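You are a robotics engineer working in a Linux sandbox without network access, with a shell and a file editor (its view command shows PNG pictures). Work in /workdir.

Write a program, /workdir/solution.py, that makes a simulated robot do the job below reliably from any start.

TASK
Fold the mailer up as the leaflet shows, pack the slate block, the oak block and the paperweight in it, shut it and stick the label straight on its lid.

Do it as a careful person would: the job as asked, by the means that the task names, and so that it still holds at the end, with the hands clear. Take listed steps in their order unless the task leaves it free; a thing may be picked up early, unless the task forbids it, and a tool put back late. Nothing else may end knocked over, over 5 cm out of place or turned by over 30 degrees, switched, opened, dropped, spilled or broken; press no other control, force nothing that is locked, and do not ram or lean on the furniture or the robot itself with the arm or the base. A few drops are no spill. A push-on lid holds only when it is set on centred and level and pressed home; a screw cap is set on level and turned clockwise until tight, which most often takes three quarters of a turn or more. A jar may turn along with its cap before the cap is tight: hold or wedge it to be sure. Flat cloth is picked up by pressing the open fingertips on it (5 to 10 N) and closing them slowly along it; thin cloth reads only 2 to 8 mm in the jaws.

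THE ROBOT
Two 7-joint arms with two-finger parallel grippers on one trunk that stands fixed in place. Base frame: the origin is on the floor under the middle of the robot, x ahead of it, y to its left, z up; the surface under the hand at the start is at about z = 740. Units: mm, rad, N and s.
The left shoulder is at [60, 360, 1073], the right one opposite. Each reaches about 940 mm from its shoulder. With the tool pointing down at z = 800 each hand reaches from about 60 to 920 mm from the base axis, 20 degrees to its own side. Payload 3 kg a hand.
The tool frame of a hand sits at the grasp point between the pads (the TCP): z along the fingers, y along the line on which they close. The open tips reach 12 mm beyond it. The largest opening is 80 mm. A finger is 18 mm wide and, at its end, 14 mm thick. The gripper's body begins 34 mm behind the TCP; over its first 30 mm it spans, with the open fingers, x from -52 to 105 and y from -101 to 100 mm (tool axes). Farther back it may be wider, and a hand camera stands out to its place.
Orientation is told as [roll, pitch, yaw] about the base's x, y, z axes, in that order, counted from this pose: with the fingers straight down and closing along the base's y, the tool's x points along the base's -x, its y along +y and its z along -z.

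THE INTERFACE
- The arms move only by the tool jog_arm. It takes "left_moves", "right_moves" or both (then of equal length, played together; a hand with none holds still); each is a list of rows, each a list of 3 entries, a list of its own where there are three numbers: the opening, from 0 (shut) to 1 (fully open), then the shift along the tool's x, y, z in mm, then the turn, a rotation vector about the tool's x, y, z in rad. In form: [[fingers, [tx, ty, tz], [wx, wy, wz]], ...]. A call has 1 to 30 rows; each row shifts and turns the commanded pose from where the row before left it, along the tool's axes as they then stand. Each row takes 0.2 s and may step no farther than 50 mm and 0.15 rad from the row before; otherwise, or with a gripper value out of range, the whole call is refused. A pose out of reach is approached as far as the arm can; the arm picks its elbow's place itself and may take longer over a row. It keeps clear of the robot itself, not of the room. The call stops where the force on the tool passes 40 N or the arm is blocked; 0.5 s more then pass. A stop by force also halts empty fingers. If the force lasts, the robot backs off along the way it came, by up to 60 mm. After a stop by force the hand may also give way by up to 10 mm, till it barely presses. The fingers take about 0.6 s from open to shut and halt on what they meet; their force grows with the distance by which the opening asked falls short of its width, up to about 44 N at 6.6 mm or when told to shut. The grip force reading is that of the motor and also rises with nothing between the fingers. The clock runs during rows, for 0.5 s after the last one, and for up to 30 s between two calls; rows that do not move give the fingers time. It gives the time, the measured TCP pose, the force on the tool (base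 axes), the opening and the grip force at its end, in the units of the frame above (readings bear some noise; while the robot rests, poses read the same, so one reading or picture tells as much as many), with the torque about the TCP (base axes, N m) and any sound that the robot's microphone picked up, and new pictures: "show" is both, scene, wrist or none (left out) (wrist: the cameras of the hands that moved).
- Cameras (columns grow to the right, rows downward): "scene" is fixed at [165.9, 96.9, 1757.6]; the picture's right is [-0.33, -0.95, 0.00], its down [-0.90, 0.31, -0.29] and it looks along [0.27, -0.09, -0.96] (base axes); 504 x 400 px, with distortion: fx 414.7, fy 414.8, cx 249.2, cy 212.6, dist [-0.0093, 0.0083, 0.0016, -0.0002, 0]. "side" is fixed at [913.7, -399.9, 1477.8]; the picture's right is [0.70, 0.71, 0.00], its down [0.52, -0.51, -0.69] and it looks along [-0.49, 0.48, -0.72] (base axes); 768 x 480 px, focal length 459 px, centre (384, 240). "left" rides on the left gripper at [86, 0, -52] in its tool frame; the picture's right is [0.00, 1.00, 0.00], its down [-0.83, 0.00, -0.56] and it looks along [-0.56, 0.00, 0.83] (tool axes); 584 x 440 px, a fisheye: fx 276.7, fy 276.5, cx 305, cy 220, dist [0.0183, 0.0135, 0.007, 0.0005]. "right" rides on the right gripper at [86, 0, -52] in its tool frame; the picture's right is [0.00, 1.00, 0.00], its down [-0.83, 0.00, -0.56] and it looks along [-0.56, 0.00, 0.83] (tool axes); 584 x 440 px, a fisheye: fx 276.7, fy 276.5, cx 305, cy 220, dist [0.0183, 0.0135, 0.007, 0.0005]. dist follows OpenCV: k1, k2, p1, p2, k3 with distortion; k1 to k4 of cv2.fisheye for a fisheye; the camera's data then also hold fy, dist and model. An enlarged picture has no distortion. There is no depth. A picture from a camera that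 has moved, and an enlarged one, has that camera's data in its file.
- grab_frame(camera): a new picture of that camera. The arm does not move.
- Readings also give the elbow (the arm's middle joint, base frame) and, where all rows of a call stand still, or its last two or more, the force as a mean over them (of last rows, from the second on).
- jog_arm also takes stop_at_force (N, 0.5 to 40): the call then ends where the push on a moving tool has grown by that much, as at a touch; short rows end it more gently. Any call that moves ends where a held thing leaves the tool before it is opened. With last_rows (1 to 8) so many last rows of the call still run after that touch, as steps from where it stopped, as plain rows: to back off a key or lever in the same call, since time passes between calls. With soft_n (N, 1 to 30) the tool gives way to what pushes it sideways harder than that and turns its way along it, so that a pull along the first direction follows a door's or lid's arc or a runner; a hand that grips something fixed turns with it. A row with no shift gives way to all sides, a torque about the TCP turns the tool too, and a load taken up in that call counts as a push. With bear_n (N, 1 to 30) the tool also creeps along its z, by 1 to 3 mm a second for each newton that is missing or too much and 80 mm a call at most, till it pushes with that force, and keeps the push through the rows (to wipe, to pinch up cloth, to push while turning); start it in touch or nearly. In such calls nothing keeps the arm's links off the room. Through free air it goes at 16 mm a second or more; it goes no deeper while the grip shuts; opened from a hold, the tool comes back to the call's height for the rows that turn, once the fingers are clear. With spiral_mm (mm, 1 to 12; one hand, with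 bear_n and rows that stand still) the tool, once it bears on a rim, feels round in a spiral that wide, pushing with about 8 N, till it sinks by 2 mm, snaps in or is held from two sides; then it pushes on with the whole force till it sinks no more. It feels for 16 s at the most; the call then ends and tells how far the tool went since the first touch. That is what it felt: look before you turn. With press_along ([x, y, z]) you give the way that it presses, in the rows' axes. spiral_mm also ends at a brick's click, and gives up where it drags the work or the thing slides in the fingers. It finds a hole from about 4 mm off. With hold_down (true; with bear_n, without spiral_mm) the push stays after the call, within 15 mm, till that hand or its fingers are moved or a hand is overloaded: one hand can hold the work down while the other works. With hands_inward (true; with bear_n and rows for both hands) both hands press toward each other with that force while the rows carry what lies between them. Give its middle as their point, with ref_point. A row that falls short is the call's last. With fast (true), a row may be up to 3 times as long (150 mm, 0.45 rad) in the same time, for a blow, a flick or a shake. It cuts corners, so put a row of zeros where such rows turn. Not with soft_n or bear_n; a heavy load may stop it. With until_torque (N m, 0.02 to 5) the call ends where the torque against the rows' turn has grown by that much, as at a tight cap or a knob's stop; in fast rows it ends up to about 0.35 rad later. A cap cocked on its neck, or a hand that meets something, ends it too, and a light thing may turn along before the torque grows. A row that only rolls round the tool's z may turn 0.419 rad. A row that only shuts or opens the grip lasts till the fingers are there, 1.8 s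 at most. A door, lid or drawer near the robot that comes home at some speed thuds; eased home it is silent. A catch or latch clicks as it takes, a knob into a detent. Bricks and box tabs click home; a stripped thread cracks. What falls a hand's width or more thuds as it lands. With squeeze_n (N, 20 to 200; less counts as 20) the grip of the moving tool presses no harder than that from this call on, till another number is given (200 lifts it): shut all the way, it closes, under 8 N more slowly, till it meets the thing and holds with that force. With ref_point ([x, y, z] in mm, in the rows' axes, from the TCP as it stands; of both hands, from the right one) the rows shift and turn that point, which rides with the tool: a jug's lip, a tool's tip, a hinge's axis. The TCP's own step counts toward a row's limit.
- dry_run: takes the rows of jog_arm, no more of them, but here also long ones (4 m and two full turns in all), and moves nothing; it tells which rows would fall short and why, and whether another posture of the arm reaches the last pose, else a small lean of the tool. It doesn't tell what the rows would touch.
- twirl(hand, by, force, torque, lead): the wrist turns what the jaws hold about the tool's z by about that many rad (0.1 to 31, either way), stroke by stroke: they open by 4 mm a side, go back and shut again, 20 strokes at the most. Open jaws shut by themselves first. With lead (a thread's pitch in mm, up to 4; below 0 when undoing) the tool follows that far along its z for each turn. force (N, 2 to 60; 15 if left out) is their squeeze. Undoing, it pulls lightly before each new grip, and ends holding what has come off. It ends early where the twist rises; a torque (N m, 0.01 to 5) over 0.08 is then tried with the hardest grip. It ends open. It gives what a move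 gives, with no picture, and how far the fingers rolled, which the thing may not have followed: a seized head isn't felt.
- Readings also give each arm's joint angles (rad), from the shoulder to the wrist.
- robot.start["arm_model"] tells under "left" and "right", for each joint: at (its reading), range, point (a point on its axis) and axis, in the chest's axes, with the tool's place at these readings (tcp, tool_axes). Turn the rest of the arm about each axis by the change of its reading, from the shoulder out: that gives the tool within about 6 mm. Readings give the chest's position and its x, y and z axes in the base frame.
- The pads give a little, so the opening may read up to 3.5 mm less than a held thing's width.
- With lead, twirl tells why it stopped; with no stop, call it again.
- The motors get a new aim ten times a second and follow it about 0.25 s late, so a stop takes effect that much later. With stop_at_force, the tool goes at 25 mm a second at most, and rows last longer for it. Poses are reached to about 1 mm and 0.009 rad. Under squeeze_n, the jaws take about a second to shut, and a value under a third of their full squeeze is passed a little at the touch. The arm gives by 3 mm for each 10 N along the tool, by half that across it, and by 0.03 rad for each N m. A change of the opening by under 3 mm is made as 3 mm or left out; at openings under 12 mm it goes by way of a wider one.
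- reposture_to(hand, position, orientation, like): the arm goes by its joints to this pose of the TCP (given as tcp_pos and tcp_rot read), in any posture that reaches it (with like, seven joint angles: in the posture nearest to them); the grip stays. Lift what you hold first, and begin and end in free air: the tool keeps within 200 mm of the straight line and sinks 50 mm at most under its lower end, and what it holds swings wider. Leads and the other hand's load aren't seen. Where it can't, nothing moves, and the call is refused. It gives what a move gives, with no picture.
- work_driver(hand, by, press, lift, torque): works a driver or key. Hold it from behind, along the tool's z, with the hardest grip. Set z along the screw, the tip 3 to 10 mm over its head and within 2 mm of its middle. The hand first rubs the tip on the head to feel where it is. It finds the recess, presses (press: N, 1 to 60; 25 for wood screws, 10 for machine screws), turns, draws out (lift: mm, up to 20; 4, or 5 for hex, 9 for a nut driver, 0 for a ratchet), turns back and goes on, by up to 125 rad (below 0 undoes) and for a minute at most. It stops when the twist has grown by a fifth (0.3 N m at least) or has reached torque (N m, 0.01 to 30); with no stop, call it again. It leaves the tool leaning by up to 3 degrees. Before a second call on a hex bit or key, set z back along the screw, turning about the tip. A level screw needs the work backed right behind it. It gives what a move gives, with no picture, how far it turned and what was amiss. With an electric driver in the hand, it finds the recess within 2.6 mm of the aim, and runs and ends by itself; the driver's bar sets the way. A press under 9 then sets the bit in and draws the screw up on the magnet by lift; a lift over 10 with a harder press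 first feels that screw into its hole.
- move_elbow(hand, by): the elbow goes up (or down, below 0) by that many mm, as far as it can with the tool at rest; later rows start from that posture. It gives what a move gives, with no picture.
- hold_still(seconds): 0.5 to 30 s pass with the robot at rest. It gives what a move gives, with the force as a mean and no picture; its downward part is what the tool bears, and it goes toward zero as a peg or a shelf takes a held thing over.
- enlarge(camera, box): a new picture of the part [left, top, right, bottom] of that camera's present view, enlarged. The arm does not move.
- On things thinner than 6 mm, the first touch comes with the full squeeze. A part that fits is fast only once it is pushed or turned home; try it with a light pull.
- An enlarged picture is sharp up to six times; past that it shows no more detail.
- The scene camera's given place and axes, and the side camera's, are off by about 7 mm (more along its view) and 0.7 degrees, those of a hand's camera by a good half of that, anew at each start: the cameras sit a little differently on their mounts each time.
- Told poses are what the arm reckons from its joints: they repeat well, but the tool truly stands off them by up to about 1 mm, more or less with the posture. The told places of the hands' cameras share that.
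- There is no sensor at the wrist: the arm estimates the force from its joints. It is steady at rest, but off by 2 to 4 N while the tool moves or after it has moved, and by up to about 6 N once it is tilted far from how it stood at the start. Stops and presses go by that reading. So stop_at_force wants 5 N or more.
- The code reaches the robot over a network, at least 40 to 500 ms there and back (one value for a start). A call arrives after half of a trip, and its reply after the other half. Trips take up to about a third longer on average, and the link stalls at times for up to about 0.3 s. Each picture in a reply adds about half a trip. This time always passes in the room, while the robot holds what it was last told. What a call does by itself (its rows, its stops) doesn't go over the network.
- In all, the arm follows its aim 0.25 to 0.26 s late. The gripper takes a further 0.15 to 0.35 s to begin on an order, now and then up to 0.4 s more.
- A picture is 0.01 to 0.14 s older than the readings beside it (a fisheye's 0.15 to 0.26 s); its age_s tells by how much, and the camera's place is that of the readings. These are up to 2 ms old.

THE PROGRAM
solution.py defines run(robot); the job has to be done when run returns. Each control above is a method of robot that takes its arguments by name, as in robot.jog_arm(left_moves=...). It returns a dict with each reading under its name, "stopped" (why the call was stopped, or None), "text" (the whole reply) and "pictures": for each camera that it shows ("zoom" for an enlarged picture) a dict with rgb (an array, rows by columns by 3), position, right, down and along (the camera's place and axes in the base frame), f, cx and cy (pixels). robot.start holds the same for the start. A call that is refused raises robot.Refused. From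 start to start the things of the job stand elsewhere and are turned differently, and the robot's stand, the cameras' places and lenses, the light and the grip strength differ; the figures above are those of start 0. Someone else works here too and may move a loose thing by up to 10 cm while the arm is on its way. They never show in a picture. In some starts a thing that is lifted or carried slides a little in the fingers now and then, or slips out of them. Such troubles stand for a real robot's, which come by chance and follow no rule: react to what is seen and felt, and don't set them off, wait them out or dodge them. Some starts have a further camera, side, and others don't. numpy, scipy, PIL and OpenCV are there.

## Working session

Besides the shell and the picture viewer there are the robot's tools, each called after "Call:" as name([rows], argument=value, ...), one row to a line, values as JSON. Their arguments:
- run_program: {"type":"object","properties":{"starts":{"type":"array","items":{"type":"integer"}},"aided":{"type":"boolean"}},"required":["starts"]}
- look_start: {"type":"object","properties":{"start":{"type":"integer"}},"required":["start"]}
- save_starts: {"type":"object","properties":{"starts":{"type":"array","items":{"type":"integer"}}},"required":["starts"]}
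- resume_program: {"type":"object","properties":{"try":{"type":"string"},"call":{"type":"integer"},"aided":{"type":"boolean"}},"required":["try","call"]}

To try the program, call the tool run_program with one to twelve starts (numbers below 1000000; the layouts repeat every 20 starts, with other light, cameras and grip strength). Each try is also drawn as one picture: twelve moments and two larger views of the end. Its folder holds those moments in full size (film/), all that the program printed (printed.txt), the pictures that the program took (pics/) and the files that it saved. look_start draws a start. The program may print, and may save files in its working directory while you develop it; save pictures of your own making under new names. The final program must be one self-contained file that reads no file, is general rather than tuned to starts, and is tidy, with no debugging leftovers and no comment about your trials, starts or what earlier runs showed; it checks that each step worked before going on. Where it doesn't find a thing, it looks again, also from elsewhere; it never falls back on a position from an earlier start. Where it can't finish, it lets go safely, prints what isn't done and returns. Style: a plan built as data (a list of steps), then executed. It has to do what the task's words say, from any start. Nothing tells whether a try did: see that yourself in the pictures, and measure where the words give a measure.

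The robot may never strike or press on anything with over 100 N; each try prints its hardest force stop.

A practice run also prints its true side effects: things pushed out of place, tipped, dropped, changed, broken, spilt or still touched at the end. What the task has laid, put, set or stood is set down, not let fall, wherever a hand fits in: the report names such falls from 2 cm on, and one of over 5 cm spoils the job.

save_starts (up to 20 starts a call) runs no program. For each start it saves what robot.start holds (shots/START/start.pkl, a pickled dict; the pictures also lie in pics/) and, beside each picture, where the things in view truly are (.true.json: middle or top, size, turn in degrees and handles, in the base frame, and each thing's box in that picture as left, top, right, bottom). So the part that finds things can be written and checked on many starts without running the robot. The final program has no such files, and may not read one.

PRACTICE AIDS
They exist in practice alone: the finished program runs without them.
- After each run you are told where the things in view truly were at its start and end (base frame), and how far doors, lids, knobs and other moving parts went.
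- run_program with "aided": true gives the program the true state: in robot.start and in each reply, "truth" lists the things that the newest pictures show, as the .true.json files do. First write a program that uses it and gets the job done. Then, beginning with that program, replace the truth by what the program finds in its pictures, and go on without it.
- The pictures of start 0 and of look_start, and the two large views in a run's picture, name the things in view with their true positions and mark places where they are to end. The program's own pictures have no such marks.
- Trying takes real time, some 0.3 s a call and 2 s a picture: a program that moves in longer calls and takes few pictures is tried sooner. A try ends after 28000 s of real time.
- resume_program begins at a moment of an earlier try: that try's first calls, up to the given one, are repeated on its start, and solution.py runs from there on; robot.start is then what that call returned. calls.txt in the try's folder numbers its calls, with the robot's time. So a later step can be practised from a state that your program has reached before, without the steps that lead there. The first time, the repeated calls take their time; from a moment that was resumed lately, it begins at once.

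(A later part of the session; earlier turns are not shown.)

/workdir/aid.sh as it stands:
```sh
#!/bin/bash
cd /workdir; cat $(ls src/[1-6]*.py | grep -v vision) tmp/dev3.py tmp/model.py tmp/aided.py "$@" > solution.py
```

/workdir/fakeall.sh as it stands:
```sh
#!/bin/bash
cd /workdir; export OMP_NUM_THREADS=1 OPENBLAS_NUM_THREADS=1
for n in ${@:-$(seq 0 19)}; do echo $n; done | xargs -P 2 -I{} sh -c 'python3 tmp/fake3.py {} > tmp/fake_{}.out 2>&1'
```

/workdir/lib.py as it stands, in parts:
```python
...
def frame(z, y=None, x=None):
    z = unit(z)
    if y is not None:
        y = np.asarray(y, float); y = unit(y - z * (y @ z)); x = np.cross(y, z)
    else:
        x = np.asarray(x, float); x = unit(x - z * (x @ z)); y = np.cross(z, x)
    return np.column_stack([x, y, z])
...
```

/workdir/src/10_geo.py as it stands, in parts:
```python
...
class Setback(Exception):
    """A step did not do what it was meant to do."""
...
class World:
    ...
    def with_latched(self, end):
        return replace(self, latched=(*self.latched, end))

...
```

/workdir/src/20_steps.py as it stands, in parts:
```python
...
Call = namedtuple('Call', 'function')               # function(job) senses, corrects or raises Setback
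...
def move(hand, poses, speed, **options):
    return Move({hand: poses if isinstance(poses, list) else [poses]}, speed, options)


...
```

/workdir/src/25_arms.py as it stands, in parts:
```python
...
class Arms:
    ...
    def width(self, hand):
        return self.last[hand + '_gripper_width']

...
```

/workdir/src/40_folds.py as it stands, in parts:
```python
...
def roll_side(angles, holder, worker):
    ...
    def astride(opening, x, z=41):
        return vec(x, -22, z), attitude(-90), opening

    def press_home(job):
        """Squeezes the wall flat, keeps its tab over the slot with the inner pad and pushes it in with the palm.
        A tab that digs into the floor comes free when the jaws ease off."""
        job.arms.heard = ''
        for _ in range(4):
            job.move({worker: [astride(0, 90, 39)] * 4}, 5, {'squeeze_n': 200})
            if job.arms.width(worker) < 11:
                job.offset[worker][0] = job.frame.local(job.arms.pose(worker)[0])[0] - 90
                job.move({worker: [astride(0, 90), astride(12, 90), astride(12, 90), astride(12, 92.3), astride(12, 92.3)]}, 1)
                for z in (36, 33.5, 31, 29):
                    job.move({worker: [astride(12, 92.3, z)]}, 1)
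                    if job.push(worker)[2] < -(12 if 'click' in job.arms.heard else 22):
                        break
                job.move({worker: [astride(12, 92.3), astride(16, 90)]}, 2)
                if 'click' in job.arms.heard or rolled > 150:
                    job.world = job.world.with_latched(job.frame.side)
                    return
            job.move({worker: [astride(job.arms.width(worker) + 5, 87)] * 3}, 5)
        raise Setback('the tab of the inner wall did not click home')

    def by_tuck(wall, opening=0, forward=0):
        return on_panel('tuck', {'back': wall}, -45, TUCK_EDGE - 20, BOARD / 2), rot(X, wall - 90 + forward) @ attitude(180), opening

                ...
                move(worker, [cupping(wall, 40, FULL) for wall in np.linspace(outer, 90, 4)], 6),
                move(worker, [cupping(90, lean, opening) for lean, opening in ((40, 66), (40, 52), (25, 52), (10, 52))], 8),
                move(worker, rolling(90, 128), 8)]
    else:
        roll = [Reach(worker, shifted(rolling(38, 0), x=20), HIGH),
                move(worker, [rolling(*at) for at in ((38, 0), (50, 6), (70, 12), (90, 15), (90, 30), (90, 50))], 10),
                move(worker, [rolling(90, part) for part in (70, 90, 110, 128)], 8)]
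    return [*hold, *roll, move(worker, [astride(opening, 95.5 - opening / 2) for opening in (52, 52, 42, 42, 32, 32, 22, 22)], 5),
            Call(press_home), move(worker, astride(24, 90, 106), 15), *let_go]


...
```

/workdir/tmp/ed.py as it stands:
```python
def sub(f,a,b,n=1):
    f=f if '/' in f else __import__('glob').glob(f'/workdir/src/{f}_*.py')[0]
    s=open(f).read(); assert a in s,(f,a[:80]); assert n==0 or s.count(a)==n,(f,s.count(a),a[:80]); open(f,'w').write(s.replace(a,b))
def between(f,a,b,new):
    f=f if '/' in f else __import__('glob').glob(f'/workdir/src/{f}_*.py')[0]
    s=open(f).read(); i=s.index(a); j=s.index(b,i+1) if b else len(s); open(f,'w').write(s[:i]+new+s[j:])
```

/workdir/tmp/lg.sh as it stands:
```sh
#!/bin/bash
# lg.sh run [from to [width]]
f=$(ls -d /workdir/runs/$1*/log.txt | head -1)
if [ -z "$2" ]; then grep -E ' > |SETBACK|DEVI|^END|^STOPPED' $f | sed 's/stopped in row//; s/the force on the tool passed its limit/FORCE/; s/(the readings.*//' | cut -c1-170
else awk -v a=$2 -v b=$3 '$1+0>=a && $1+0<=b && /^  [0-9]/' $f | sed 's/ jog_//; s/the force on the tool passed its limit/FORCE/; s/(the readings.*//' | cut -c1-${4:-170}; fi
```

Call:
resume_program(try="078_start12", call=342, aided=true)

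```text
start 12: the program ran to its end; ended at 715 s after 11 calls; force stops 0; side effects: gift mailer front is still touched; picture: runs/079_start12/film.png
truly, at the start (base frame, mm): mailer middle [484.0, 141.0, 741.0], turned -129.0 degrees; slate block middle [701.0, -135.0, 748.0], turned 49.0 degrees; mailer inside top [487.0, 138.0, 743.0], turned -129.0 degrees; oak block middle [595.0, -157.0, 748.0], turned -124.0 degrees; paperweight middle [792.0, -147.0, 749.0], turned -95.0 degrees; label middle [695.0, 438.0, 815.0], turned -115.0 degrees; silver polish tin lid middle [655.0, -500.0, 879.0], turned -90.0 degrees; silver polish tin middle [655.0, -500.0, 870.0], turned -90.0 degrees; mailer left inner wall middle [608.0, 297.0, 741.0], turned to -0.0 degrees (shut 90.0, open 0.0); mailer left wall top middle [586.0, 269.0, 741.0], turned to -0.0 degrees (shut 90.0, open 0.0); mailer left outer wall middle [563.0, 240.0, 741.0], turned to -0.0 degrees (shut 90.0, open 0.0); mailer left front ear middle [489.0, 281.0, 741.0], turned to -0.0 degrees (shut 90.0, open 0.0); polishing cloth middle [485.0, -504.0, 861.0], its own corners [[386.0, -397.0, 861.0], [375.0, -591.0, 861.0], [572.0, -604.0, 862.0], [583.0, -410.0, 862.0]], 100% lying open; label feeder middle [731.0, 421.0, 777.0], turned -115.0 degrees; mailer left back ear middle [620.0, 177.0, 741.0], turned to 0.0 degrees (shut 90.0, open 0.0); mailer front wall middle [418.0, 194.0, 741.0], turned to 0.0 degrees (shut 90.0, open 0.0)
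truly, at the end (base frame, mm): mailer middle [445.0, 70.0, 742.0], turned -90.0 degrees; slate block middle [781.0, -245.0, 748.0], turned 0.0 degrees; mailer inside top [449.0, 71.0, 743.0], turned -90.0 degrees; oak block middle [605.0, -220.0, 748.0], turned 0.0 degrees; paperweight middle [792.0, -147.0, 749.0], turned -95.0 degrees; label middle [695.0, 438.0, 815.0], turned -115.0 degrees; mailer left front ear middle [415.0, 160.0, 774.0], turned to 90.0 degrees (shut 90.0, open 0.0); mailer left inner wall middle [445.0, 157.0, 776.0], turned to 89.2 degrees (shut 90.0, open 0.0); mailer left outer wall middle [444.0, 164.0, 775.0], turned to 89.6 degrees (shut 90.0, open 0.0); mailer left wall top middle [444.0, 161.0, 809.0], turned to 90.1 degrees (shut 90.0, open 0.0); mailer right front ear middle [416.0, -20.0, 774.0], turned to 89.4 degrees (shut 90.0, open 0.0); mailer left back ear middle [474.0, 160.0, 774.0], turned to 90.0 degrees (shut 90.0, open 0.0); mailer front wall middle [393.0, 70.0, 775.0], turned to 89.1 degrees (shut 90.0, open 0.0); mailer right inner wall middle [445.0, -16.0, 777.0], turned to 95.0 degrees (shut 90.0, open 0.0); mailer right wall top middle [445.0, -20.0, 809.0], turned to 84.3 degrees (shut 90.0, open 0.0); mailer right outer wall middle [445.0, -23.0, 775.0], turned to 89.6 degrees (shut 90.0, open 0.0)
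truly, parts that move: mailer left inner wall turns from 90 (shut) to 0 (open) degrees: -0 at the start, -0 to 109.5 on the way, 89.2 at the end; mailer left wall top turns from 90 (shut) to 0 (open) degrees: -0 at the start, -0 to 99.1 on the way, 90.1 at the end; mailer left outer wall turns from 90 (shut) to 0 (open) degrees: -0 at the start, -0 to 90.5 on the way, 89.6 at the end; mailer left front ear turns from 90 (shut) to 0 (open) degrees: -0 at the start, -0 to 95.3 on the way, 90 at the end; mailer left back ear turns from 90 (shut) to 0 (open) degrees: 0 at the start, 0 to 96.3 on the way, 90 at the end; mailer front wall turns from 90 (shut) to 0 (open) degrees: 0 at the start, 0 to 89.2 on the way, 89.1 at the end; mailer left lid wing turns from 90 (shut) to 0 (open) degrees: 0.1 at the start, 0.1 to 0.1 on the way, 0.1 at the end; mailer tuck flap turns from 90 (shut) to 0 (open) degrees: -0.2 at the start, -0.2 to -0.2 on the way, -0.2 at the end
```

```bash
cd /workdir && grep '^X' runs/079_start12/log.txt
```

```text
X start t=696.7 O=89.9 T=69.4 I=109.3 xtab=85.42 zedge=5.52 w=21.4 F=[1.2 0.1 0.2] at=[ 87.4 -22.1  41.9]  None
X 15 t=698.3 O=89.9 T=69.4 I=109.2 xtab=85.30 zedge=5.53 w=15.5 F=[ 1.   0.6 -0.6] at=[ 89.1 -22.   40.8]  None
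X down t=700.0 O=89.8 T=70.1 I=108.5 xtab=85.28 zedge=5.46 w=15.5 F=[  4.    0.9 -12.6] at=[ 88.9 -21.4  37.5]  None
X sq t=701.8 O=90.2 T=72.9 I=107.3 xtab=87.03 zedge=5.08 w=9.1 F=[  3.2  -2.7 -13.9] at=[ 89.8 -21.4  37.8]  None
X 12 t=704.2 O=89.7 T=89.4 I=90.0 xtab=85.80 zedge=3.21 w=12.2 F=[ 3.3 -0.2 -9.2] at=[ 89.4 -21.5  35.5] heard: click None
X down t=705.2 O=89.7 T=90.0 I=89.4 xtab=85.80 zedge=3.14 w=12.2 F=[  4.3  -0.2 -11.9] at=[ 89.4 -21.5  35.4] heard: click None
X up t=706.5 O=90.1 T=90.0 I=89.3 xtab=85.68 zedge=3.09 w=12.2 F=[ 3.8 -0.7 -8.8] at=[ 88.9 -21.5  35.5] heard: click None
X sq t=708.3 O=90.0 T=90.8 I=89.6 xtab=86.97 zedge=3.01 w=9.1 F=[ 2.  -2.2 -8.6] at=[ 90.  -21.3  35.4] heard: click None
X 12 t=711.2 O=90.4 T=90.2 I=89.2 xtab=85.80 zedge=3.03 w=12.2 F=[ 1.9  0.8 -7.4] at=[ 89.4 -21.6  35.5] heard: click None
X down t=712.2 O=90.4 T=90.2 I=89.2 xtab=85.80 zedge=3.03 w=12.2 F=[  5.6  -0.8 -13.6] at=[ 89.3 -21.4  35.5] heard: click None
X up t=713.4 O=90.3 T=90.2 I=89.2 xtab=85.80 zedge=3.04 w=12.2 F=[ 3.9  0.5 -5.2] at=[ 89.4 -21.4  35.6] heard: click None
X up t=715.0 O=89.6 T=90.1 I=89.2 xtab=85.68 zedge=3.15 w=24.2 F=[ 1.1  1.  -0.6] at=[ 89.3 -22.   41.4] heard: click None
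```

```bash
cd /workdir && python3 - <<'EOF'
exec(open('tmp/ed.py').read())
between('40', "    def press_home(job):", "    def by_tuck(", '''    def press_home(job):
        """The squeeze lays the wall flat, with its tab over the slot, and the palm pushes it in as the jaws part.
        A tab that digs into the floor on the way comes free when they ease off."""
        job.arms.heard, z = '', 39
        for _ in range(6):
            job.move({worker: [astride(0, 90, z)] * 4}, 5, {'squeeze_n': 200})
            if job.arms.width(worker) > 11:
                z = 39
                job.move({worker: [astride(job.arms.width(worker) + 5, 87)] * 3}, 5)
            else:
                job.move({worker: [astride(12, 90, lower) for lower in np.linspace(z, 31.5, 7)[1:]]}, 2)
                z = 33
            if 'click' in job.arms.heard:
                break
        if 'click' not in job.arms.heard and (rolled < 150 or z > 33):
            raise Setback('the tab of the inner wall did not click home')
        job.world = job.world.with_latched(job.frame.side)

''')
sub('40', "Call(press_home), move(worker, astride(24, 90, 106), 15), *let_go]", "Call(press_home), move(worker, [astride(14, 90), astride(24, 90)], 3), move(worker, astride(24, 90, 106), 15), *let_go]")
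EOF
./aid.sh; ./fakeall.sh 2>&1 | tail -3; cat fakeall.sh
```

```text
Still running in the background as job /tmp/bash_jobs.1000/f417f1a675ff (pid 8307).
```

Call:
run_program(starts=[23,29,31,36,21], aided=true)

```text
start 23: the program ran to its end; ended at 730 s after 361 calls; force stops 1, the hardest at 50 N; side effects: none; picture: runs/080_start23/film.png
truly, at the start (base frame, mm): mailer middle [644.0, 215.0, 741.0], turned -35.0 degrees; slate block middle [705.0, -178.0, 748.0], turned -93.0 degrees; mailer inside top [646.0, 218.0, 743.0], turned -35.0 degrees; oak block middle [508.0, 22.0, 748.0], turned 2.0 degrees; paperweight middle [458.0, -54.0, 749.0], turned 125.0 degrees; label middle [565.0, 516.0, 815.0], turned -92.0 degrees; mailer left wall top middle [510.0, 309.0, 741.0], turned to -0.0 degrees (shut 90.0, open 0.0); mailer left inner wall middle [480.0, 329.0, 741.0], turned to -0.0 degrees (shut 90.0, open 0.0); mailer left outer wall middle [540.0, 288.0, 741.0], turned to -0.0 degrees (shut 90.0, open 0.0); mailer left front ear middle [504.0, 211.0, 741.0], turned to -0.0 degrees (shut 90.0, open 0.0); mailer left back ear middle [599.0, 348.0, 741.0], turned to 0.0 degrees (shut 90.0, open 0.0); mailer front wall middle [596.0, 146.0, 741.0], turned to 0.0 degrees (shut 90.0, open 0.0); mailer back wall middle [693.0, 285.0, 741.0], turned to -0.0 degrees (shut 90.0, open 0.0); mailer left lid wing middle [653.0, 414.0, 741.0], turned to 0.0 degrees (shut 90.0, open 0.0); label feeder middle [606.0, 515.0, 777.0], turned -92.0 degrees; polishing cloth middle [485.0, -404.0, 861.0], its own corners [[386.0, -297.0, 861.0], [375.0, -491.0, 861.0], [572.0, -504.0, 862.0], [583.0, -310.0, 862.0]], 100% lying open
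truly, at the end (base frame, mm): mailer middle [489.0, 164.0, 741.0], turned -77.0 degrees; slate block middle [705.0, -178.0, 748.0], turned -93.0 degrees; mailer inside top [492.0, 165.0, 743.0], turned -77.0 degrees; oak block middle [779.0, -96.0, 748.0], turned 0.0 degrees; paperweight middle [630.0, -120.0, 749.0], turned 0.0 degrees; label middle [565.0, 516.0, 815.0], turned -92.0 degrees; mailer tuck flap middle [568.0, 182.0, 936.0], turned to 2.8 degrees (shut 90.0, open 0.0); mailer left lid wing middle [534.0, 284.0, 856.0], turned to 0.1 degrees (shut 90.0, open 0.0); polishing cloth middle [485.0, -404.0, 861.0], its own corners [[386.0, -297.0, 861.0], [375.0, -491.0, 861.0], [572.0, -504.0, 862.0], [583.0, -310.0, 862.0]], 100% lying open; mailer lid middle [558.0, 180.0, 857.0], turned to 1.4 degrees (shut 90.0, open 0.0); mailer left front ear middle [408.0, 261.0, 773.0], turned to -0.8 degrees (shut 90.0, open 0.0); mailer left back ear middle [519.0, 286.0, 773.0], turned to -1.0 degrees (shut 90.0, open 0.0); silver polish tin lid middle [655.0, -400.0, 879.0], turned -90.0 degrees; silver polish tin middle [655.0, -400.0, 870.0], turned -90.0 degrees; mailer left wall top middle [452.0, 323.0, 742.0], turned to 0.1 degrees (shut 90.0, open 0.0); mailer left inner wall middle [444.0, 358.0, 742.0], turned to 0.1 degrees (shut 90.0, open 0.0)
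truly, parts that move: mailer left wall top turns from 90 (shut) to 0 (open) degrees: -0 at the start, -0 to 0.2 on the way, 0.1 at the end; mailer left inner wall turns from 90 (shut) to 0 (open) degrees: -0 at the start, -0 to 0.2 on the way, 0.1 at the end; mailer left outer wall turns from 90 (shut) to 0 (open) degrees: -0 at the start, -0 to 0.6 on the way, 0.3 at the end; mailer left front ear turns from 90 (shut) to 0 (open) degrees: -0 at the start, -4.5 to -0 on the way, -0.8 at the end; mailer left back ear turns from 90 (shut) to 0 (open) degrees: 0 at the start, -1.1 to 0.1 on the way, -1 at the end; mailer front wall turns from 90 (shut) to 0 (open) degrees: 0 at the start, 0 to 137 on the way, 80.7 at the end; mailer back wall turns from 90 (shut) to 0 (open) degrees: -0 at the start, -0.2 to 92.7 on the way, 79.8 at the end; mailer left lid wing turns from 90 (shut) to 0 (open) degrees: 0 at the start, 0 to 0.2 on the way, 0.1 at the end
Stopped: could not roll the right side in. Not done: roll the right side in, fold the left ears in, raise the left side, roll the left side in, pack the slate block, pack the oak block, pack the paperweight, crease the tuck, crease the lid, crease the left wing, crease the right wing, put the wings in, shut the lid, stick the label on

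start 29: the program ran to its end; ended at 703 s after 354 calls; force stops 0; side effects: none; picture: runs/080_start29/film.png
truly, at the start (base frame, mm): mailer middle [356.0, 194.0, 741.0], turned -97.0 degrees; slate block middle [605.0, -1.0, 748.0], turned -135.0 degrees; mailer inside top [360.0, 193.0, 743.0], turned -97.0 degrees; oak block middle [422.0, -135.0, 748.0], turned 94.0 degrees; paperweight middle [514.0, -164.0, 749.0], turned 42.0 degrees; label middle [448.0, 459.0, 815.0], turned -52.0 degrees; label feeder middle [480.0, 484.0, 777.0], turned -52.0 degrees; mailer left back ear middle [453.0, 295.0, 741.0], turned to 0.0 degrees (shut 90.0, open 0.0); mailer left lid wing middle [536.0, 278.0, 741.0], turned to 0.0 degrees (shut 90.0, open 0.0); mailer left inner wall middle [381.0, 392.0, 741.0], turned to -0.0 degrees (shut 90.0, open 0.0); mailer left wall top middle [377.0, 356.0, 741.0], turned to -0.0 degrees (shut 90.0, open 0.0); mailer left outer wall middle [372.0, 320.0, 741.0], turned to -0.0 degrees (shut 90.0, open 0.0); mailer back wall middle [441.0, 183.0, 741.0], turned to -0.0 degrees (shut 90.0, open 0.0); mailer lid middle [523.0, 172.0, 741.0], turned to -0.0 degrees (shut 90.0, open 0.0); mailer right lid wing middle [509.0, 67.0, 741.0], turned to 0.0 degrees (shut 90.0, open 0.0); mailer left front ear middle [288.0, 316.0, 741.0], turned to -0.0 degrees (shut 90.0, open 0.0)
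truly, at the end (base frame, mm): mailer middle [449.0, 161.0, 790.0], turned -73.0 degrees; slate block middle [254.0, -119.0, 748.0], turned 0.0 degrees; mailer inside top [451.0, 162.0, 787.0], turned -73.0 degrees; oak block middle [679.0, 480.0, 748.0], turned 0.0 degrees; paperweight middle [514.0, -164.0, 749.0], turned 42.0 degrees; label middle [448.0, 459.0, 815.0], turned -52.0 degrees; mailer left front ear middle [426.0, 272.0, 855.0], turned to -0.8 degrees (shut 90.0, open 0.0); silver polish tin lid middle [505.0, -400.0, 879.0], turned -90.0 degrees; silver polish tin middle [505.0, -400.0, 870.0], turned -90.0 degrees; polishing cloth middle [335.0, -404.0, 861.0], its own corners [[236.0, -297.0, 861.0], [225.0, -491.0, 861.0], [422.0, -504.0, 862.0], [433.0, -310.0, 862.0]], 100% lying open; lamp plug middle [640.0, -360.0, 932.0], turned 0.0 degrees; mailer front wall middle [461.0, 165.0, 855.0], turned to 80.9 degrees (shut 90.0, open 0.0); mailer left wall top middle [401.0, 318.0, 791.0], turned to -0.0 degrees (shut 90.0, open 0.0); mailer left outer wall middle [411.0, 283.0, 791.0], turned to 0.7 degrees (shut 90.0, open 0.0); mailer left inner wall middle [390.0, 353.0, 791.0], turned to -0.0 degrees (shut 90.0, open 0.0); mailer left back ear middle [462.0, 283.0, 742.0], turned to -0.0 degrees (shut 90.0, open 0.0)
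truly, parts that move: mailer left back ear turns from 90 (shut) to 0 (open) degrees: 0 at the start, -1.2 to 0.1 on the way, -0 at the end; mailer left lid wing turns from 90 (shut) to 0 (open) degrees: 0 at the start, 0 to 0.5 on the way, 0.5 at the end; mailer left inner wall turns from 90 (shut) to 0 (open) degrees: -0 at the start, -0 to -0 on the way, -0 at the end; mailer left wall top turns from 90 (shut) to 0 (open) degrees: -0 at the start, -0 to -0 on the way, -0 at the end; mailer left outer wall turns from 90 (shut) to 0 (open) degrees: -0 at the start, -0 to 0.7 on the way, 0.7 at the end; mailer back wall turns from 90 (shut) to 0 (open) degrees: -0 at the start, -0.4 to 90.9 on the way, 70.9 at the end; mailer lid turns from 90 (shut) to 0 (open) degrees: -0 at the start, -0.3 to 20.6 on the way, 6.8 at the end; mailer right lid wing turns from 90 (shut) to 0 (open) degrees: 0 at the start, -1.4 to 0.4 on the way, -1.3 at the end
Stopped: could not roll the right side in. Not done: roll the right side in, fold the left ears in, raise the left side, roll the left side in, pack the slate block, pack the oak block, pack the paperweight, crease the tuck, crease the lid, crease the left wing, crease the right wing, put the wings in, shut the lid, stick the label on

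start 31: the program ran to its end; ended at 321 s after 193 calls; force stops 0; side effects: none; picture: runs/080_start31/film.png
truly, at the start (base frame, mm): mailer middle [351.0, 243.0, 741.0], turned -115.0 degrees; slate block middle [422.0, -46.0, 748.0], turned -8.0 degrees; mailer inside top [354.0, 242.0, 743.0], turned -115.0 degrees; oak block middle [520.0, -85.0, 748.0], turned -6.0 degrees; paperweight middle [509.0, 26.0, 749.0], turned -40.0 degrees; label middle [536.0, 454.0, 815.0], turned -116.0 degrees; mailer left wall top middle [419.0, 392.0, 741.0], turned to -0.0 degrees (shut 90.0, open 0.0); mailer left outer wall middle [404.0, 359.0, 741.0], turned to -0.0 degrees (shut 90.0, open 0.0); mailer left front ear middle [322.0, 381.0, 741.0], turned to -0.0 degrees (shut 90.0, open 0.0); mailer left inner wall middle [434.0, 425.0, 741.0], turned to -0.0 degrees (shut 90.0, open 0.0); mailer right lid wing middle [459.0, 76.0, 741.0], turned to 0.0 degrees (shut 90.0, open 0.0); mailer left back ear middle [473.0, 311.0, 741.0], turned to 0.0 degrees (shut 90.0, open 0.0); mailer tuck flap middle [576.0, 140.0, 741.0], turned to -0.0 degrees (shut 90.0, open 0.0); label feeder middle [573.0, 436.0, 777.0], turned -116.0 degrees; mailer front wall middle [274.0, 279.0, 741.0], turned to 0.0 degrees (shut 90.0, open 0.0); mailer lid middle [504.0, 173.0, 741.0], turned to -0.0 degrees (shut 90.0, open 0.0)
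truly, at the end (base frame, mm): mailer middle [351.0, 243.0, 742.0], turned -114.0 degrees; slate block middle [630.0, -120.0, 748.0], turned 0.0 degrees; mailer inside top [354.0, 242.0, 743.0], turned -114.0 degrees; oak block middle [530.0, -120.0, 748.0], turned 0.0 degrees; paperweight middle [281.0, -145.0, 749.0], turned 0.0 degrees; label middle [536.0, 454.0, 815.0], turned -116.0 degrees; silver polish tin lid middle [505.0, -400.0, 879.0], turned -90.0 degrees; silver polish tin middle [505.0, -400.0, 870.0], turned -90.0 degrees; polishing cloth middle [335.0, -404.0, 861.0], its own corners [[236.0, -297.0, 861.0], [225.0, -491.0, 861.0], [422.0, -504.0, 862.0], [433.0, -310.0, 862.0]], 100% lying open; lamp plug middle [640.0, -360.0, 932.0], turned 0.0 degrees; mailer left back ear middle [473.0, 313.0, 742.0], turned to 0.0 degrees (shut 90.0, open 0.0); mailer left outer wall middle [402.0, 360.0, 742.0], turned to 0.0 degrees (shut 90.0, open 0.0); battery middle [383.0, -561.0, 891.0], turned -90.0 degrees; mailer left wall top middle [417.0, 393.0, 742.0], turned to -0.0 degrees (shut 90.0, open 0.0); mailer left inner wall middle [432.0, 426.0, 742.0], turned to -0.0 degrees (shut 90.0, open 0.0); mailer back wall middle [429.0, 209.0, 742.0], turned to 0.0 degrees (shut 90.0, open 0.0)
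truly, parts that move: mailer left wall top turns from 90 (shut) to 0 (open) degrees: -0 at the start, -0 to -0 on the way, -0 at the end; mailer left outer wall turns from 90 (shut) to 0 (open) degrees: -0 at the start, -0 to -0 on the way, 0 at the end; mailer left front ear turns from 90 (shut) to 0 (open) degrees: -0 at the start, -0 to -0 on the way, -0 at the end; mailer left inner wall turns from 90 (shut) to 0 (open) degrees: -0 at the start, -0 to -0 on the way, -0 at the end; mailer right lid wing turns from 90 (shut) to 0 (open) degrees: 0 at the start, 0 to 0 on the way, 0 at the end; mailer left back ear turns from 90 (shut) to 0 (open) degrees: 0 at the start, 0 to 0 on the way, 0 at the end; mailer tuck flap turns from 90 (shut) to 0 (open) degrees: -0 at the start, -0 to -0 on the way, -0 at the end; mailer front wall turns from 90 (shut) to 0 (open) degrees: 0 at the start, 0 to 1.9 on the way, 1.9 at the end
Stopped: could not slide the mailer. Not done: raise the back wall, fold the right ears in, raise the right side, roll the right side in, fold the left ears in, raise the left side, roll the left side in, pack the slate block, pack the oak block, pack the paperweight, crease the tuck, crease the lid, crease the left wing, crease the right wing, put the wings in, shut the lid, stick the label on

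start 36: the program ran to its end; ended at 1313 s after 717 calls; force stops 0; side effects: none; picture: runs/080_start36/film.png
truly, at the start (base frame, mm): mailer middle [525.0, 28.0, 741.0], turned -2.0 degrees; slate block middle [704.0, -99.0, 748.0], turned -112.0 degrees; mailer inside top [525.0, 32.0, 743.0], turned -2.0 degrees; oak block middle [647.0, -202.0, 748.0], turned -29.0 degrees; paperweight middle [492.0, -184.0, 749.0], turned -17.0 degrees; label middle [697.0, 447.0, 815.0], turned -111.0 degrees; mailer front wall middle [522.0, -57.0, 741.0], turned to 0.0 degrees (shut 90.0, open 0.0); mailer right front ear middle [635.0, -59.0, 741.0], turned to -0.0 degrees (shut 90.0, open 0.0); mailer left front ear middle [409.0, -51.0, 741.0], turned to -0.0 degrees (shut 90.0, open 0.0); mailer right lid wing middle [638.0, 192.0, 741.0], turned to 0.0 degrees (shut 90.0, open 0.0); mailer tuck flap middle [534.0, 276.0, 741.0], turned to -0.0 degrees (shut 90.0, open 0.0); mailer lid middle [531.0, 196.0, 741.0], turned to -0.0 degrees (shut 90.0, open 0.0); silver polish tin lid middle [605.0, -500.0, 879.0], turned -90.0 degrees; label feeder middle [735.0, 433.0, 777.0], turned -111.0 degrees; mailer right back ear middle [641.0, 108.0, 741.0], turned to 0.0 degrees (shut 90.0, open 0.0); silver polish tin middle [605.0, -500.0, 870.0], turned -90.0 degrees
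truly, at the end (base frame, mm): label middle [540.0, 17.0, 808.0], turned -88.0 degrees; polishing cloth middle [435.0, -504.0, 861.0], its own corners [[336.0, -397.0, 861.0], [325.0, -591.0, 861.0], [522.0, -604.0, 862.0], [533.0, -410.0, 862.0]], 100% lying open; silver polish tin lid middle [605.0, -500.0, 879.0], turned -90.0 degrees; silver polish tin middle [605.0, -500.0, 870.0], turned -90.0 degrees; mailer left wall top middle [537.0, 122.0, 808.0], turned to 93.4 degrees (shut 90.0, open 0.0); mailer right wall top middle [543.0, -58.0, 808.0], turned to 92.8 degrees (shut 90.0, open 0.0); mailer left outer wall middle [537.0, 125.0, 775.0], turned to 89.6 degrees (shut 90.0, open 0.0); mailer left lid wing middle [539.0, 114.0, 782.0], turned to 89.0 degrees (shut 90.0, open 0.0); mailer left inner wall middle [537.0, 118.0, 775.0], turned to 86.2 degrees (shut 90.0, open 0.0); mailer right outer wall middle [544.0, -61.0, 775.0], turned to 89.6 degrees (shut 90.0, open 0.0); mailer right lid wing middle [545.0, -51.0, 782.0], turned to 88.1 degrees (shut 90.0, open 0.0); mailer right inner wall middle [543.0, -55.0, 776.0], turned to 87.6 degrees (shut 90.0, open 0.0); mailer lid middle [541.0, 32.0, 806.0], turned to 91.5 degrees (shut 90.0, open 0.0); mailer front wall middle [488.0, 30.0, 775.0], turned to 89.3 degrees (shut 90.0, open 0.0); label feeder middle [736.0, 433.0, 777.0], turned -111.0 degrees; mailer back wall middle [591.0, 34.0, 775.0], turned to 90.8 degrees (shut 90.0, open 0.0)
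truly, parts that move: mailer front wall turns from 90 (shut) to 0 (open) degrees: 0 at the start, 0 to 139.1 on the way, 89.3 at the end; mailer right front ear turns from 90 (shut) to 0 (open) degrees: -0 at the start, -8.5 to 157.4 on the way, 89.5 at the end; mailer left front ear turns from 90 (shut) to 0 (open) degrees: -0 at the start, -8.5 to 160.7 on the way, 89.7 at the end; mailer right lid wing turns from 90 (shut) to 0 (open) degrees: 0 at the start, -1.3 to 91.9 on the way, 88.1 at the end; mailer tuck flap turns from 90 (shut) to 0 (open) degrees: -0 at the start, -0 to 114.2 on the way, 88.1 at the end; mailer lid turns from 90 (shut) to 0 (open) degrees: -0 at the start, -5.6 to 91.5 on the way, 91.5 at the end; mailer right back ear turns from 90 (shut) to 0 (open) degrees: 0 at the start, -1.2 to 145 on the way, 89.5 at the end; mailer left lid wing turns from 90 (shut) to 0 (open) degrees: 0 at the start, -6.5 to 89.7 on the way, 89 at the end

start 21: the program ran to its end; ended at 1332 s after 666 calls; force stops 0; side effects: gift label is still touched; picture: runs/080_start21/film.png
truly, at the start (base frame, mm): mailer middle [612.0, 166.0, 741.0], turned 177.0 degrees; slate block middle [634.0, -288.0, 748.0], turned 50.0 degrees; mailer inside top [612.0, 162.0, 743.0], turned 177.0 degrees; oak block middle [725.0, -261.0, 748.0], turned -24.0 degrees; paperweight middle [569.0, -191.0, 749.0], turned 28.0 degrees; label middle [641.0, 435.0, 815.0], turned -90.0 degrees; mailer right front ear middle [504.0, 255.0, 741.0], turned to -0.0 degrees (shut 90.0, open 0.0); mailer front wall middle [616.0, 250.0, 741.0], turned to 0.0 degrees (shut 90.0, open 0.0); label feeder middle [681.0, 435.0, 777.0], turned -90.0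 degrees; mailer right outer wall middle [485.0, 172.0, 741.0], turned to -0.0 degrees (shut 90.0, open 0.0); mailer right wall top middle [448.0, 174.0, 741.0], turned to -0.0 degrees (shut 90.0, open 0.0); mailer right inner wall middle [413.0, 176.0, 741.0], turned to -0.0 degrees (shut 90.0, open 0.0); mailer left front ear middle [729.0, 244.0, 741.0], turned to -0.0 degrees (shut 90.0, open 0.0); mailer right back ear middle [495.0, 88.0, 741.0], turned to 0.0 degrees (shut 90.0, open 0.0); mailer back wall middle [608.0, 81.0, 741.0], turned to -0.0 degrees (shut 90.0, open 0.0); mailer left outer wall middle [739.0, 159.0, 741.0], turned to -0.0 degrees (shut 90.0, open 0.0)
truly, at the end (base frame, mm): label middle [485.0, -299.0, 1022.0], turned 56.0 degrees; polishing cloth middle [485.0, -504.0, 861.0], its own corners [[386.0, -397.0, 861.0], [375.0, -591.0, 861.0], [572.0, -604.0, 862.0], [583.0, -410.0, 862.0]], 100% lying open; mailer left wall top middle [541.0, 146.0, 808.0], turned to 93.0 degrees (shut 90.0, open 0.0); mailer left outer wall middle [540.0, 150.0, 775.0], turned to 89.6 degrees (shut 90.0, open 0.0); mailer left lid wing middle [544.0, 140.0, 782.0], turned to 88.1 degrees (shut 90.0, open 0.0); mailer left inner wall middle [541.0, 143.0, 776.0], turned to 87.4 degrees (shut 90.0, open 0.0); silver polish tin lid middle [655.0, -500.0, 879.0], turned -90.0 degrees; silver polish tin middle [655.0, -500.0, 870.0], turned -90.0 degrees; mailer lid middle [558.0, 58.0, 806.0], turned to 91.5 degrees (shut 90.0, open 0.0); mailer right wall top middle [575.0, -31.0, 808.0], turned to 93.1 degrees (shut 90.0, open 0.0); label feeder middle [681.0, 435.0, 777.0], turned -90.0 degrees; mailer front wall middle [507.0, 48.0, 775.0], turned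 to 89.4 degrees (shut 90.0, open 0.0); mailer right outer wall middle [576.0, -34.0, 775.0], turned to 89.6 degrees (shut 90.0, open 0.0); mailer right lid wing middle [576.0, -23.0, 782.0], turned to 88.1 degrees (shut 90.0, open 0.0); mailer right inner wall middle [574.0, -27.0, 775.0], turned to 87.3 degrees (shut 90.0, open 0.0); mailer back wall middle [608.0, 68.0, 775.0], turned to 91.0 degrees (shut 90.0, open 0.0)
truly, parts that move: mailer right front ear turns from 90 (shut) to 0 (open) degrees: -0 at the start, -7.1 to 158 on the way, 89.5 at the end; mailer front wall turns from 90 (shut) to 0 (open) degrees: 0 at the start, 0 to 138.4 on the way, 89.4 at the end; mailer right outer wall turns from 90 (shut) to 0 (open) degrees: -0 at the start, -0 to 91.4 on the way, 89.6 at the end; mailer right wall top turns from 90 (shut) to 0 (open) degrees: -0 at the start, -0 to 96 on the way, 93.1 at the end; mailer right inner wall turns from 90 (shut) to 0 (open) degrees: -0 at the start, -0 to 110.7 on the way, 87.3 at the end; mailer left front ear turns from 90 (shut) to 0 (open) degrees: -0 at the start, -7.1 to 160.7 on the way, 89.4 at the end; mailer right back ear turns from 90 (shut) to 0 (open) degrees: 0 at the start, -1.1 to 146.7 on the way, 89.5 at the end; mailer back wall turns from 90 (shut) to 0 (open) degrees: -0 at the start, -0.2 to 92.7 on the way, 91 at the end
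```

```bash
cd /workdir && for s in 23 29 31; do echo "== $s"; tmp/lg.sh 080_start$s | cut -c1-150; done
```

```text
== 23
20 t=24 (644,215,-35) [] > loosen the front wall  -1,l,r,25 m=19 (12r 1s)
45 t=76 (643,215,-35) [F=14] > raise the front wall  1,l,r,0,-1 m=25 (5r 1s)
70 t=130 (646,216,-33) [F=80] > move the oak block aside ['(780,-95,0)'] r,0,140.0 m=25 (11r 3s)
90 t=165 (646,216,-33) [F=80] > move the paperweight aside ['(605,-145,0)'] r,90,140.0 m=25 (10r 3s)
110 t=202 (646,216,-33) [F=80] > slide the mailer (430,95,-90) -1,l m=25 (7r 3s)
125 t=233 (430,95,-90) [F=80] > raise the back wall  -1,r,l m=20 (1r 0s)
   DEVIATES 247.6 jog_arm right from [-1.17, -0.78, 2.26, 2.26, 1.02, 0.48, -1.25] model [-0.61, -1.3, 2.12, 2.41, 1.02, 0.14, -0.7] real [-0.7, -1.12
166 t=324 (424,94,-88) [F=80 B=67] > move the paperweight aside ['(630,-120,0)'] r,90,140.0 m=25 (30r 7s)
186 t=366 (424,94,-88) [F=80 B=67] > slide the mailer (505,170,-78) -1,l m=25 (28r 7s)
201 t=398 (505,170,-78) [F=80 B=67] > fold the right ears in  1,l,r m=25 (3r 1s)
236 t=469 (504,170,-78) [F=80 B=67 rFe=87 rBe=87] > raise the right side  1,l,r m=16 (2r 0s)
258 t=511 (504,169,-78) [F=80 B=67 rFe=87 rO=38 rBe=87] > roll the right side in  1,l,r m=25 (1r 0s)
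   SETBACK call 280 step 10C: the tab of the inner wall did not click home
294 t=585 (499,167,-77) [F=80 B=67 rFe=87 rO=38 rBe=87] > roll the right side in  1,l,r m=15 (1r 0s)
   SETBACK call 298 step 4C: the left jaws shut to 0 mm
307 t=610 (499,167,-77) [F=80 B=67 rFe=87 rO=38 rBe=87 K=-19] > roll the right side in  1,l,r m=5 (19r 4s)
   SETBACK call 316 step 8M:  9 (right hand): FORCE at 50 N 
335 t=667 (489,164,-77) [F=80 B=67 rFe=87 rO=38 rBe=87 K=3] > roll the right side in  1,l,r m=-5 (41r 10s)
   SETBACK call 339 step 4C: the left jaws shut to 0 mm
348 t=698 (489,164,-77) [F=80 B=67 rFe=87 rO=38 rBe=87 K=3] > roll the right side in  1,l,r m=-15 (41r 11s)
   SETBACK call 352 step 4C: the left jaws shut to 0 mm
361 t=728 (489,164,-77) [F=80 B=67 rFe=87 rO=38 rBe=87 K=3] > roll the right side in  1,l,r m=-25 (41r 12s)
== 29
19 t=26 (356,194,-97) [] > loosen the front wall  1,l,r,0 m=25 (1r 0s)
44 t=80 (356,194,-97) [F=14] > raise the front wall  1,l,r,0,1 m=25 (1r 0s)
68 t=136 (356,194,-97) [F=80] > move the slate block aside ['(255,-120,0)'] r,270,300.0 m=25 (30r 4s)
   DEVIATES 166.3 jog_arm right from [-0.31, 0.63, 1.12, 1.66, -0.59, 1.24, 1.72] model [-0.79, 0.84, 1.25, 2.81, -1.58, 0.79, 0.33] real [0.32, 0.18,
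87 t=181 (356,194,-97) [F=80] > move the oak block aside ['(680,480,0)'] l,0,140.0 m=25 (22r 4s)
108 t=220 (356,194,-97) [F=80] > slide the mailer (370,65,-78) -1,r m=25 (17r 4s)
123 t=248 (369,64,-78) [F=80] > raise the back wall  -1,r,l m=20 (1r 0s)
   DEVIATES 262.5 jog_arm right from [-0.74, -1.03, 1.98, 2.43, 1.5, 0.74, -1.68] model [-0.4, -1.34, 2.2, 2.49, 1.89, 0.1, -1.5] real [-0.65, -1.0, 2
164 t=336 (366,62,-77) [B=67 F=80] > slide the mailer (535,140,-102) -1,r m=25 (47r 9s)
179 t=369 (535,141,-102) [B=67 F=80] > fold the right ears in  1,l,r m=12 (3r 1s)
214 t=441 (535,141,-102) [B=67 rBe=87 F=80 rFe=87] > raise the right side  1,l,r m=15 (2r 0s)
236 t=485 (536,141,-102) [B=67 rBe=87 F=80 rO=38 rFe=87] > slide the mailer (505,170,-102) -1,r m=25 (7r 2s)
251 t=512 (505,170,-102) [B=67 rBe=87 F=79 rO=38 rFe=87] > roll the right side in  1,l,r m=25 (1r 0s)
   SETBACK call 273 step 10C: the tab of the inner wall did not click home
287 t=594 (501,171,-102) [B=67 rBe=87 F=81 rO=38 rFe=87] > slide the mailer (445,170,-78) -1,r m=25 (15r 2s)
302 t=623 (445,169,-78) [B=67 rBe=87 F=81 rO=38 rFe=87] > roll the right side in  1,l,r m=15 (1r 0s)
   SETBACK call 306 step 4C: the left jaws shut to 0 mm
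315 t=640 (449,161,-73) [B=67 rBe=87 F=81 rO=38 rFe=87] > roll the right side in  1,l,r m=5 (1r 0s)
   SETBACK call 319 step 4C: the left jaws shut to 0 mm
328 t=658 (449,161,-73) [B=67 rBe=87 F=81 rO=38 rFe=87] > roll the right side in  1,l,r m=-5 (41r 4s)
   SETBACK call 332 step 4C: the left jaws shut to 0 mm
341 t=680 (449,161,-73) [B=67 rBe=87 F=81 rO=38 rFe=87] > roll the right side in  1,l,r m=-15 (41r 4s)
   SETBACK call 345 step 4C: the left jaws shut to 0 mm
354 t=701 (449,161,-73) [B=67 rBe=87 F=81 rO=38 rFe=87] > roll the right side in  1,l,r m=-25 (41r 4s)
== 31
18 t=24 (351,243,-115) [] > loosen the front wall  1,l,r,0 m=25 (1r 0s)
43 t=76 (350,244,-114) [F=14] > raise the front wall  1,l,r,0,1 m=25 (1r 0s)
68 t=134 (351,243,-114) [F=80] > move the slate block aside ['(630,-120,0)'] r,0,140.0 m=25 (11r 4s)
88 t=164 (351,243,-114) [F=80] > move the oak block aside ['(530,-120,0)'] r,0,140.0 m=25 (11r 4s)
108 t=194 (351,243,-114) [F=80] > move the paperweight aside ['(280,-145,0)'] r,90,140.0 m=18 (26r 4s)
   DEVIATES 218.4 jog_arm right from [-0.47, 1.3, 1.46, 1.96, -1.36, 1.37, -2.57] model [-1.08, 1.29, 1.31, 2.83, -1.73, 1.23, -2.97] real [-0.04, 0.2
   DEVIATES 227.7 jog_arm right from [-0.24, 0.12, 0.82, 2.95, -0.65, 0.13, -3.49] model [0.04, -0.95, 0.68, 2.79, 0.58, 1.23, -4.44] real [-1.46, 1.1
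128 t=233 (351,243,-114) [F=80] > move the oak block aside ['(255,-70,0)'] r,0,140.0 m=25 (5r 2s)
148 t=264 (351,243,-114) [F=80] > move the oak block aside ['(530,-120,0)'] r,0,140.0 m=25 (8r 4s)
168 t=297 (351,243,-114) [F=80] > slide the mailer (430,95,-90) -1,r m=14 (10r 3s)
   SETBACK call 169 step 1R: reposture_to was refused: it found no way there; nothing moved
173 t=297 (351,243,-114) [F=80] > slide the mailer (430,95,-90) -1,r m=4 (10r 3s)
   SETBACK call 174 step 1R: reposture_to was refused: it found no way there; nothing moved
178 t=297 (351,243,-114) [F=80] > slide the mailer (430,95,-90) -1,r m=-6 (10r 3s)
   SETBACK call 179 step 1R: reposture_to was refused: it found no way there; nothing moved
183 t=297 (351,243,-114) [F=80] > slide the mailer (430,95,-90) -1,r m=-16 (10r 3s)
   SETBACK call 184 step 1R: reposture_to was refused: it found no way there; nothing moved
188 t=297 (351,243,-114) [F=80] > slide the mailer (430,95,-90) -1,r m=-26 (10r 3s)
   SETBACK call 189 step 1R: reposture_to was refused: it found no way there; nothing moved
193 t=297 (351,243,-114) [F=80] > slide the mailer (430,95,-90) -1,r m=-36 (10r 3s)
```

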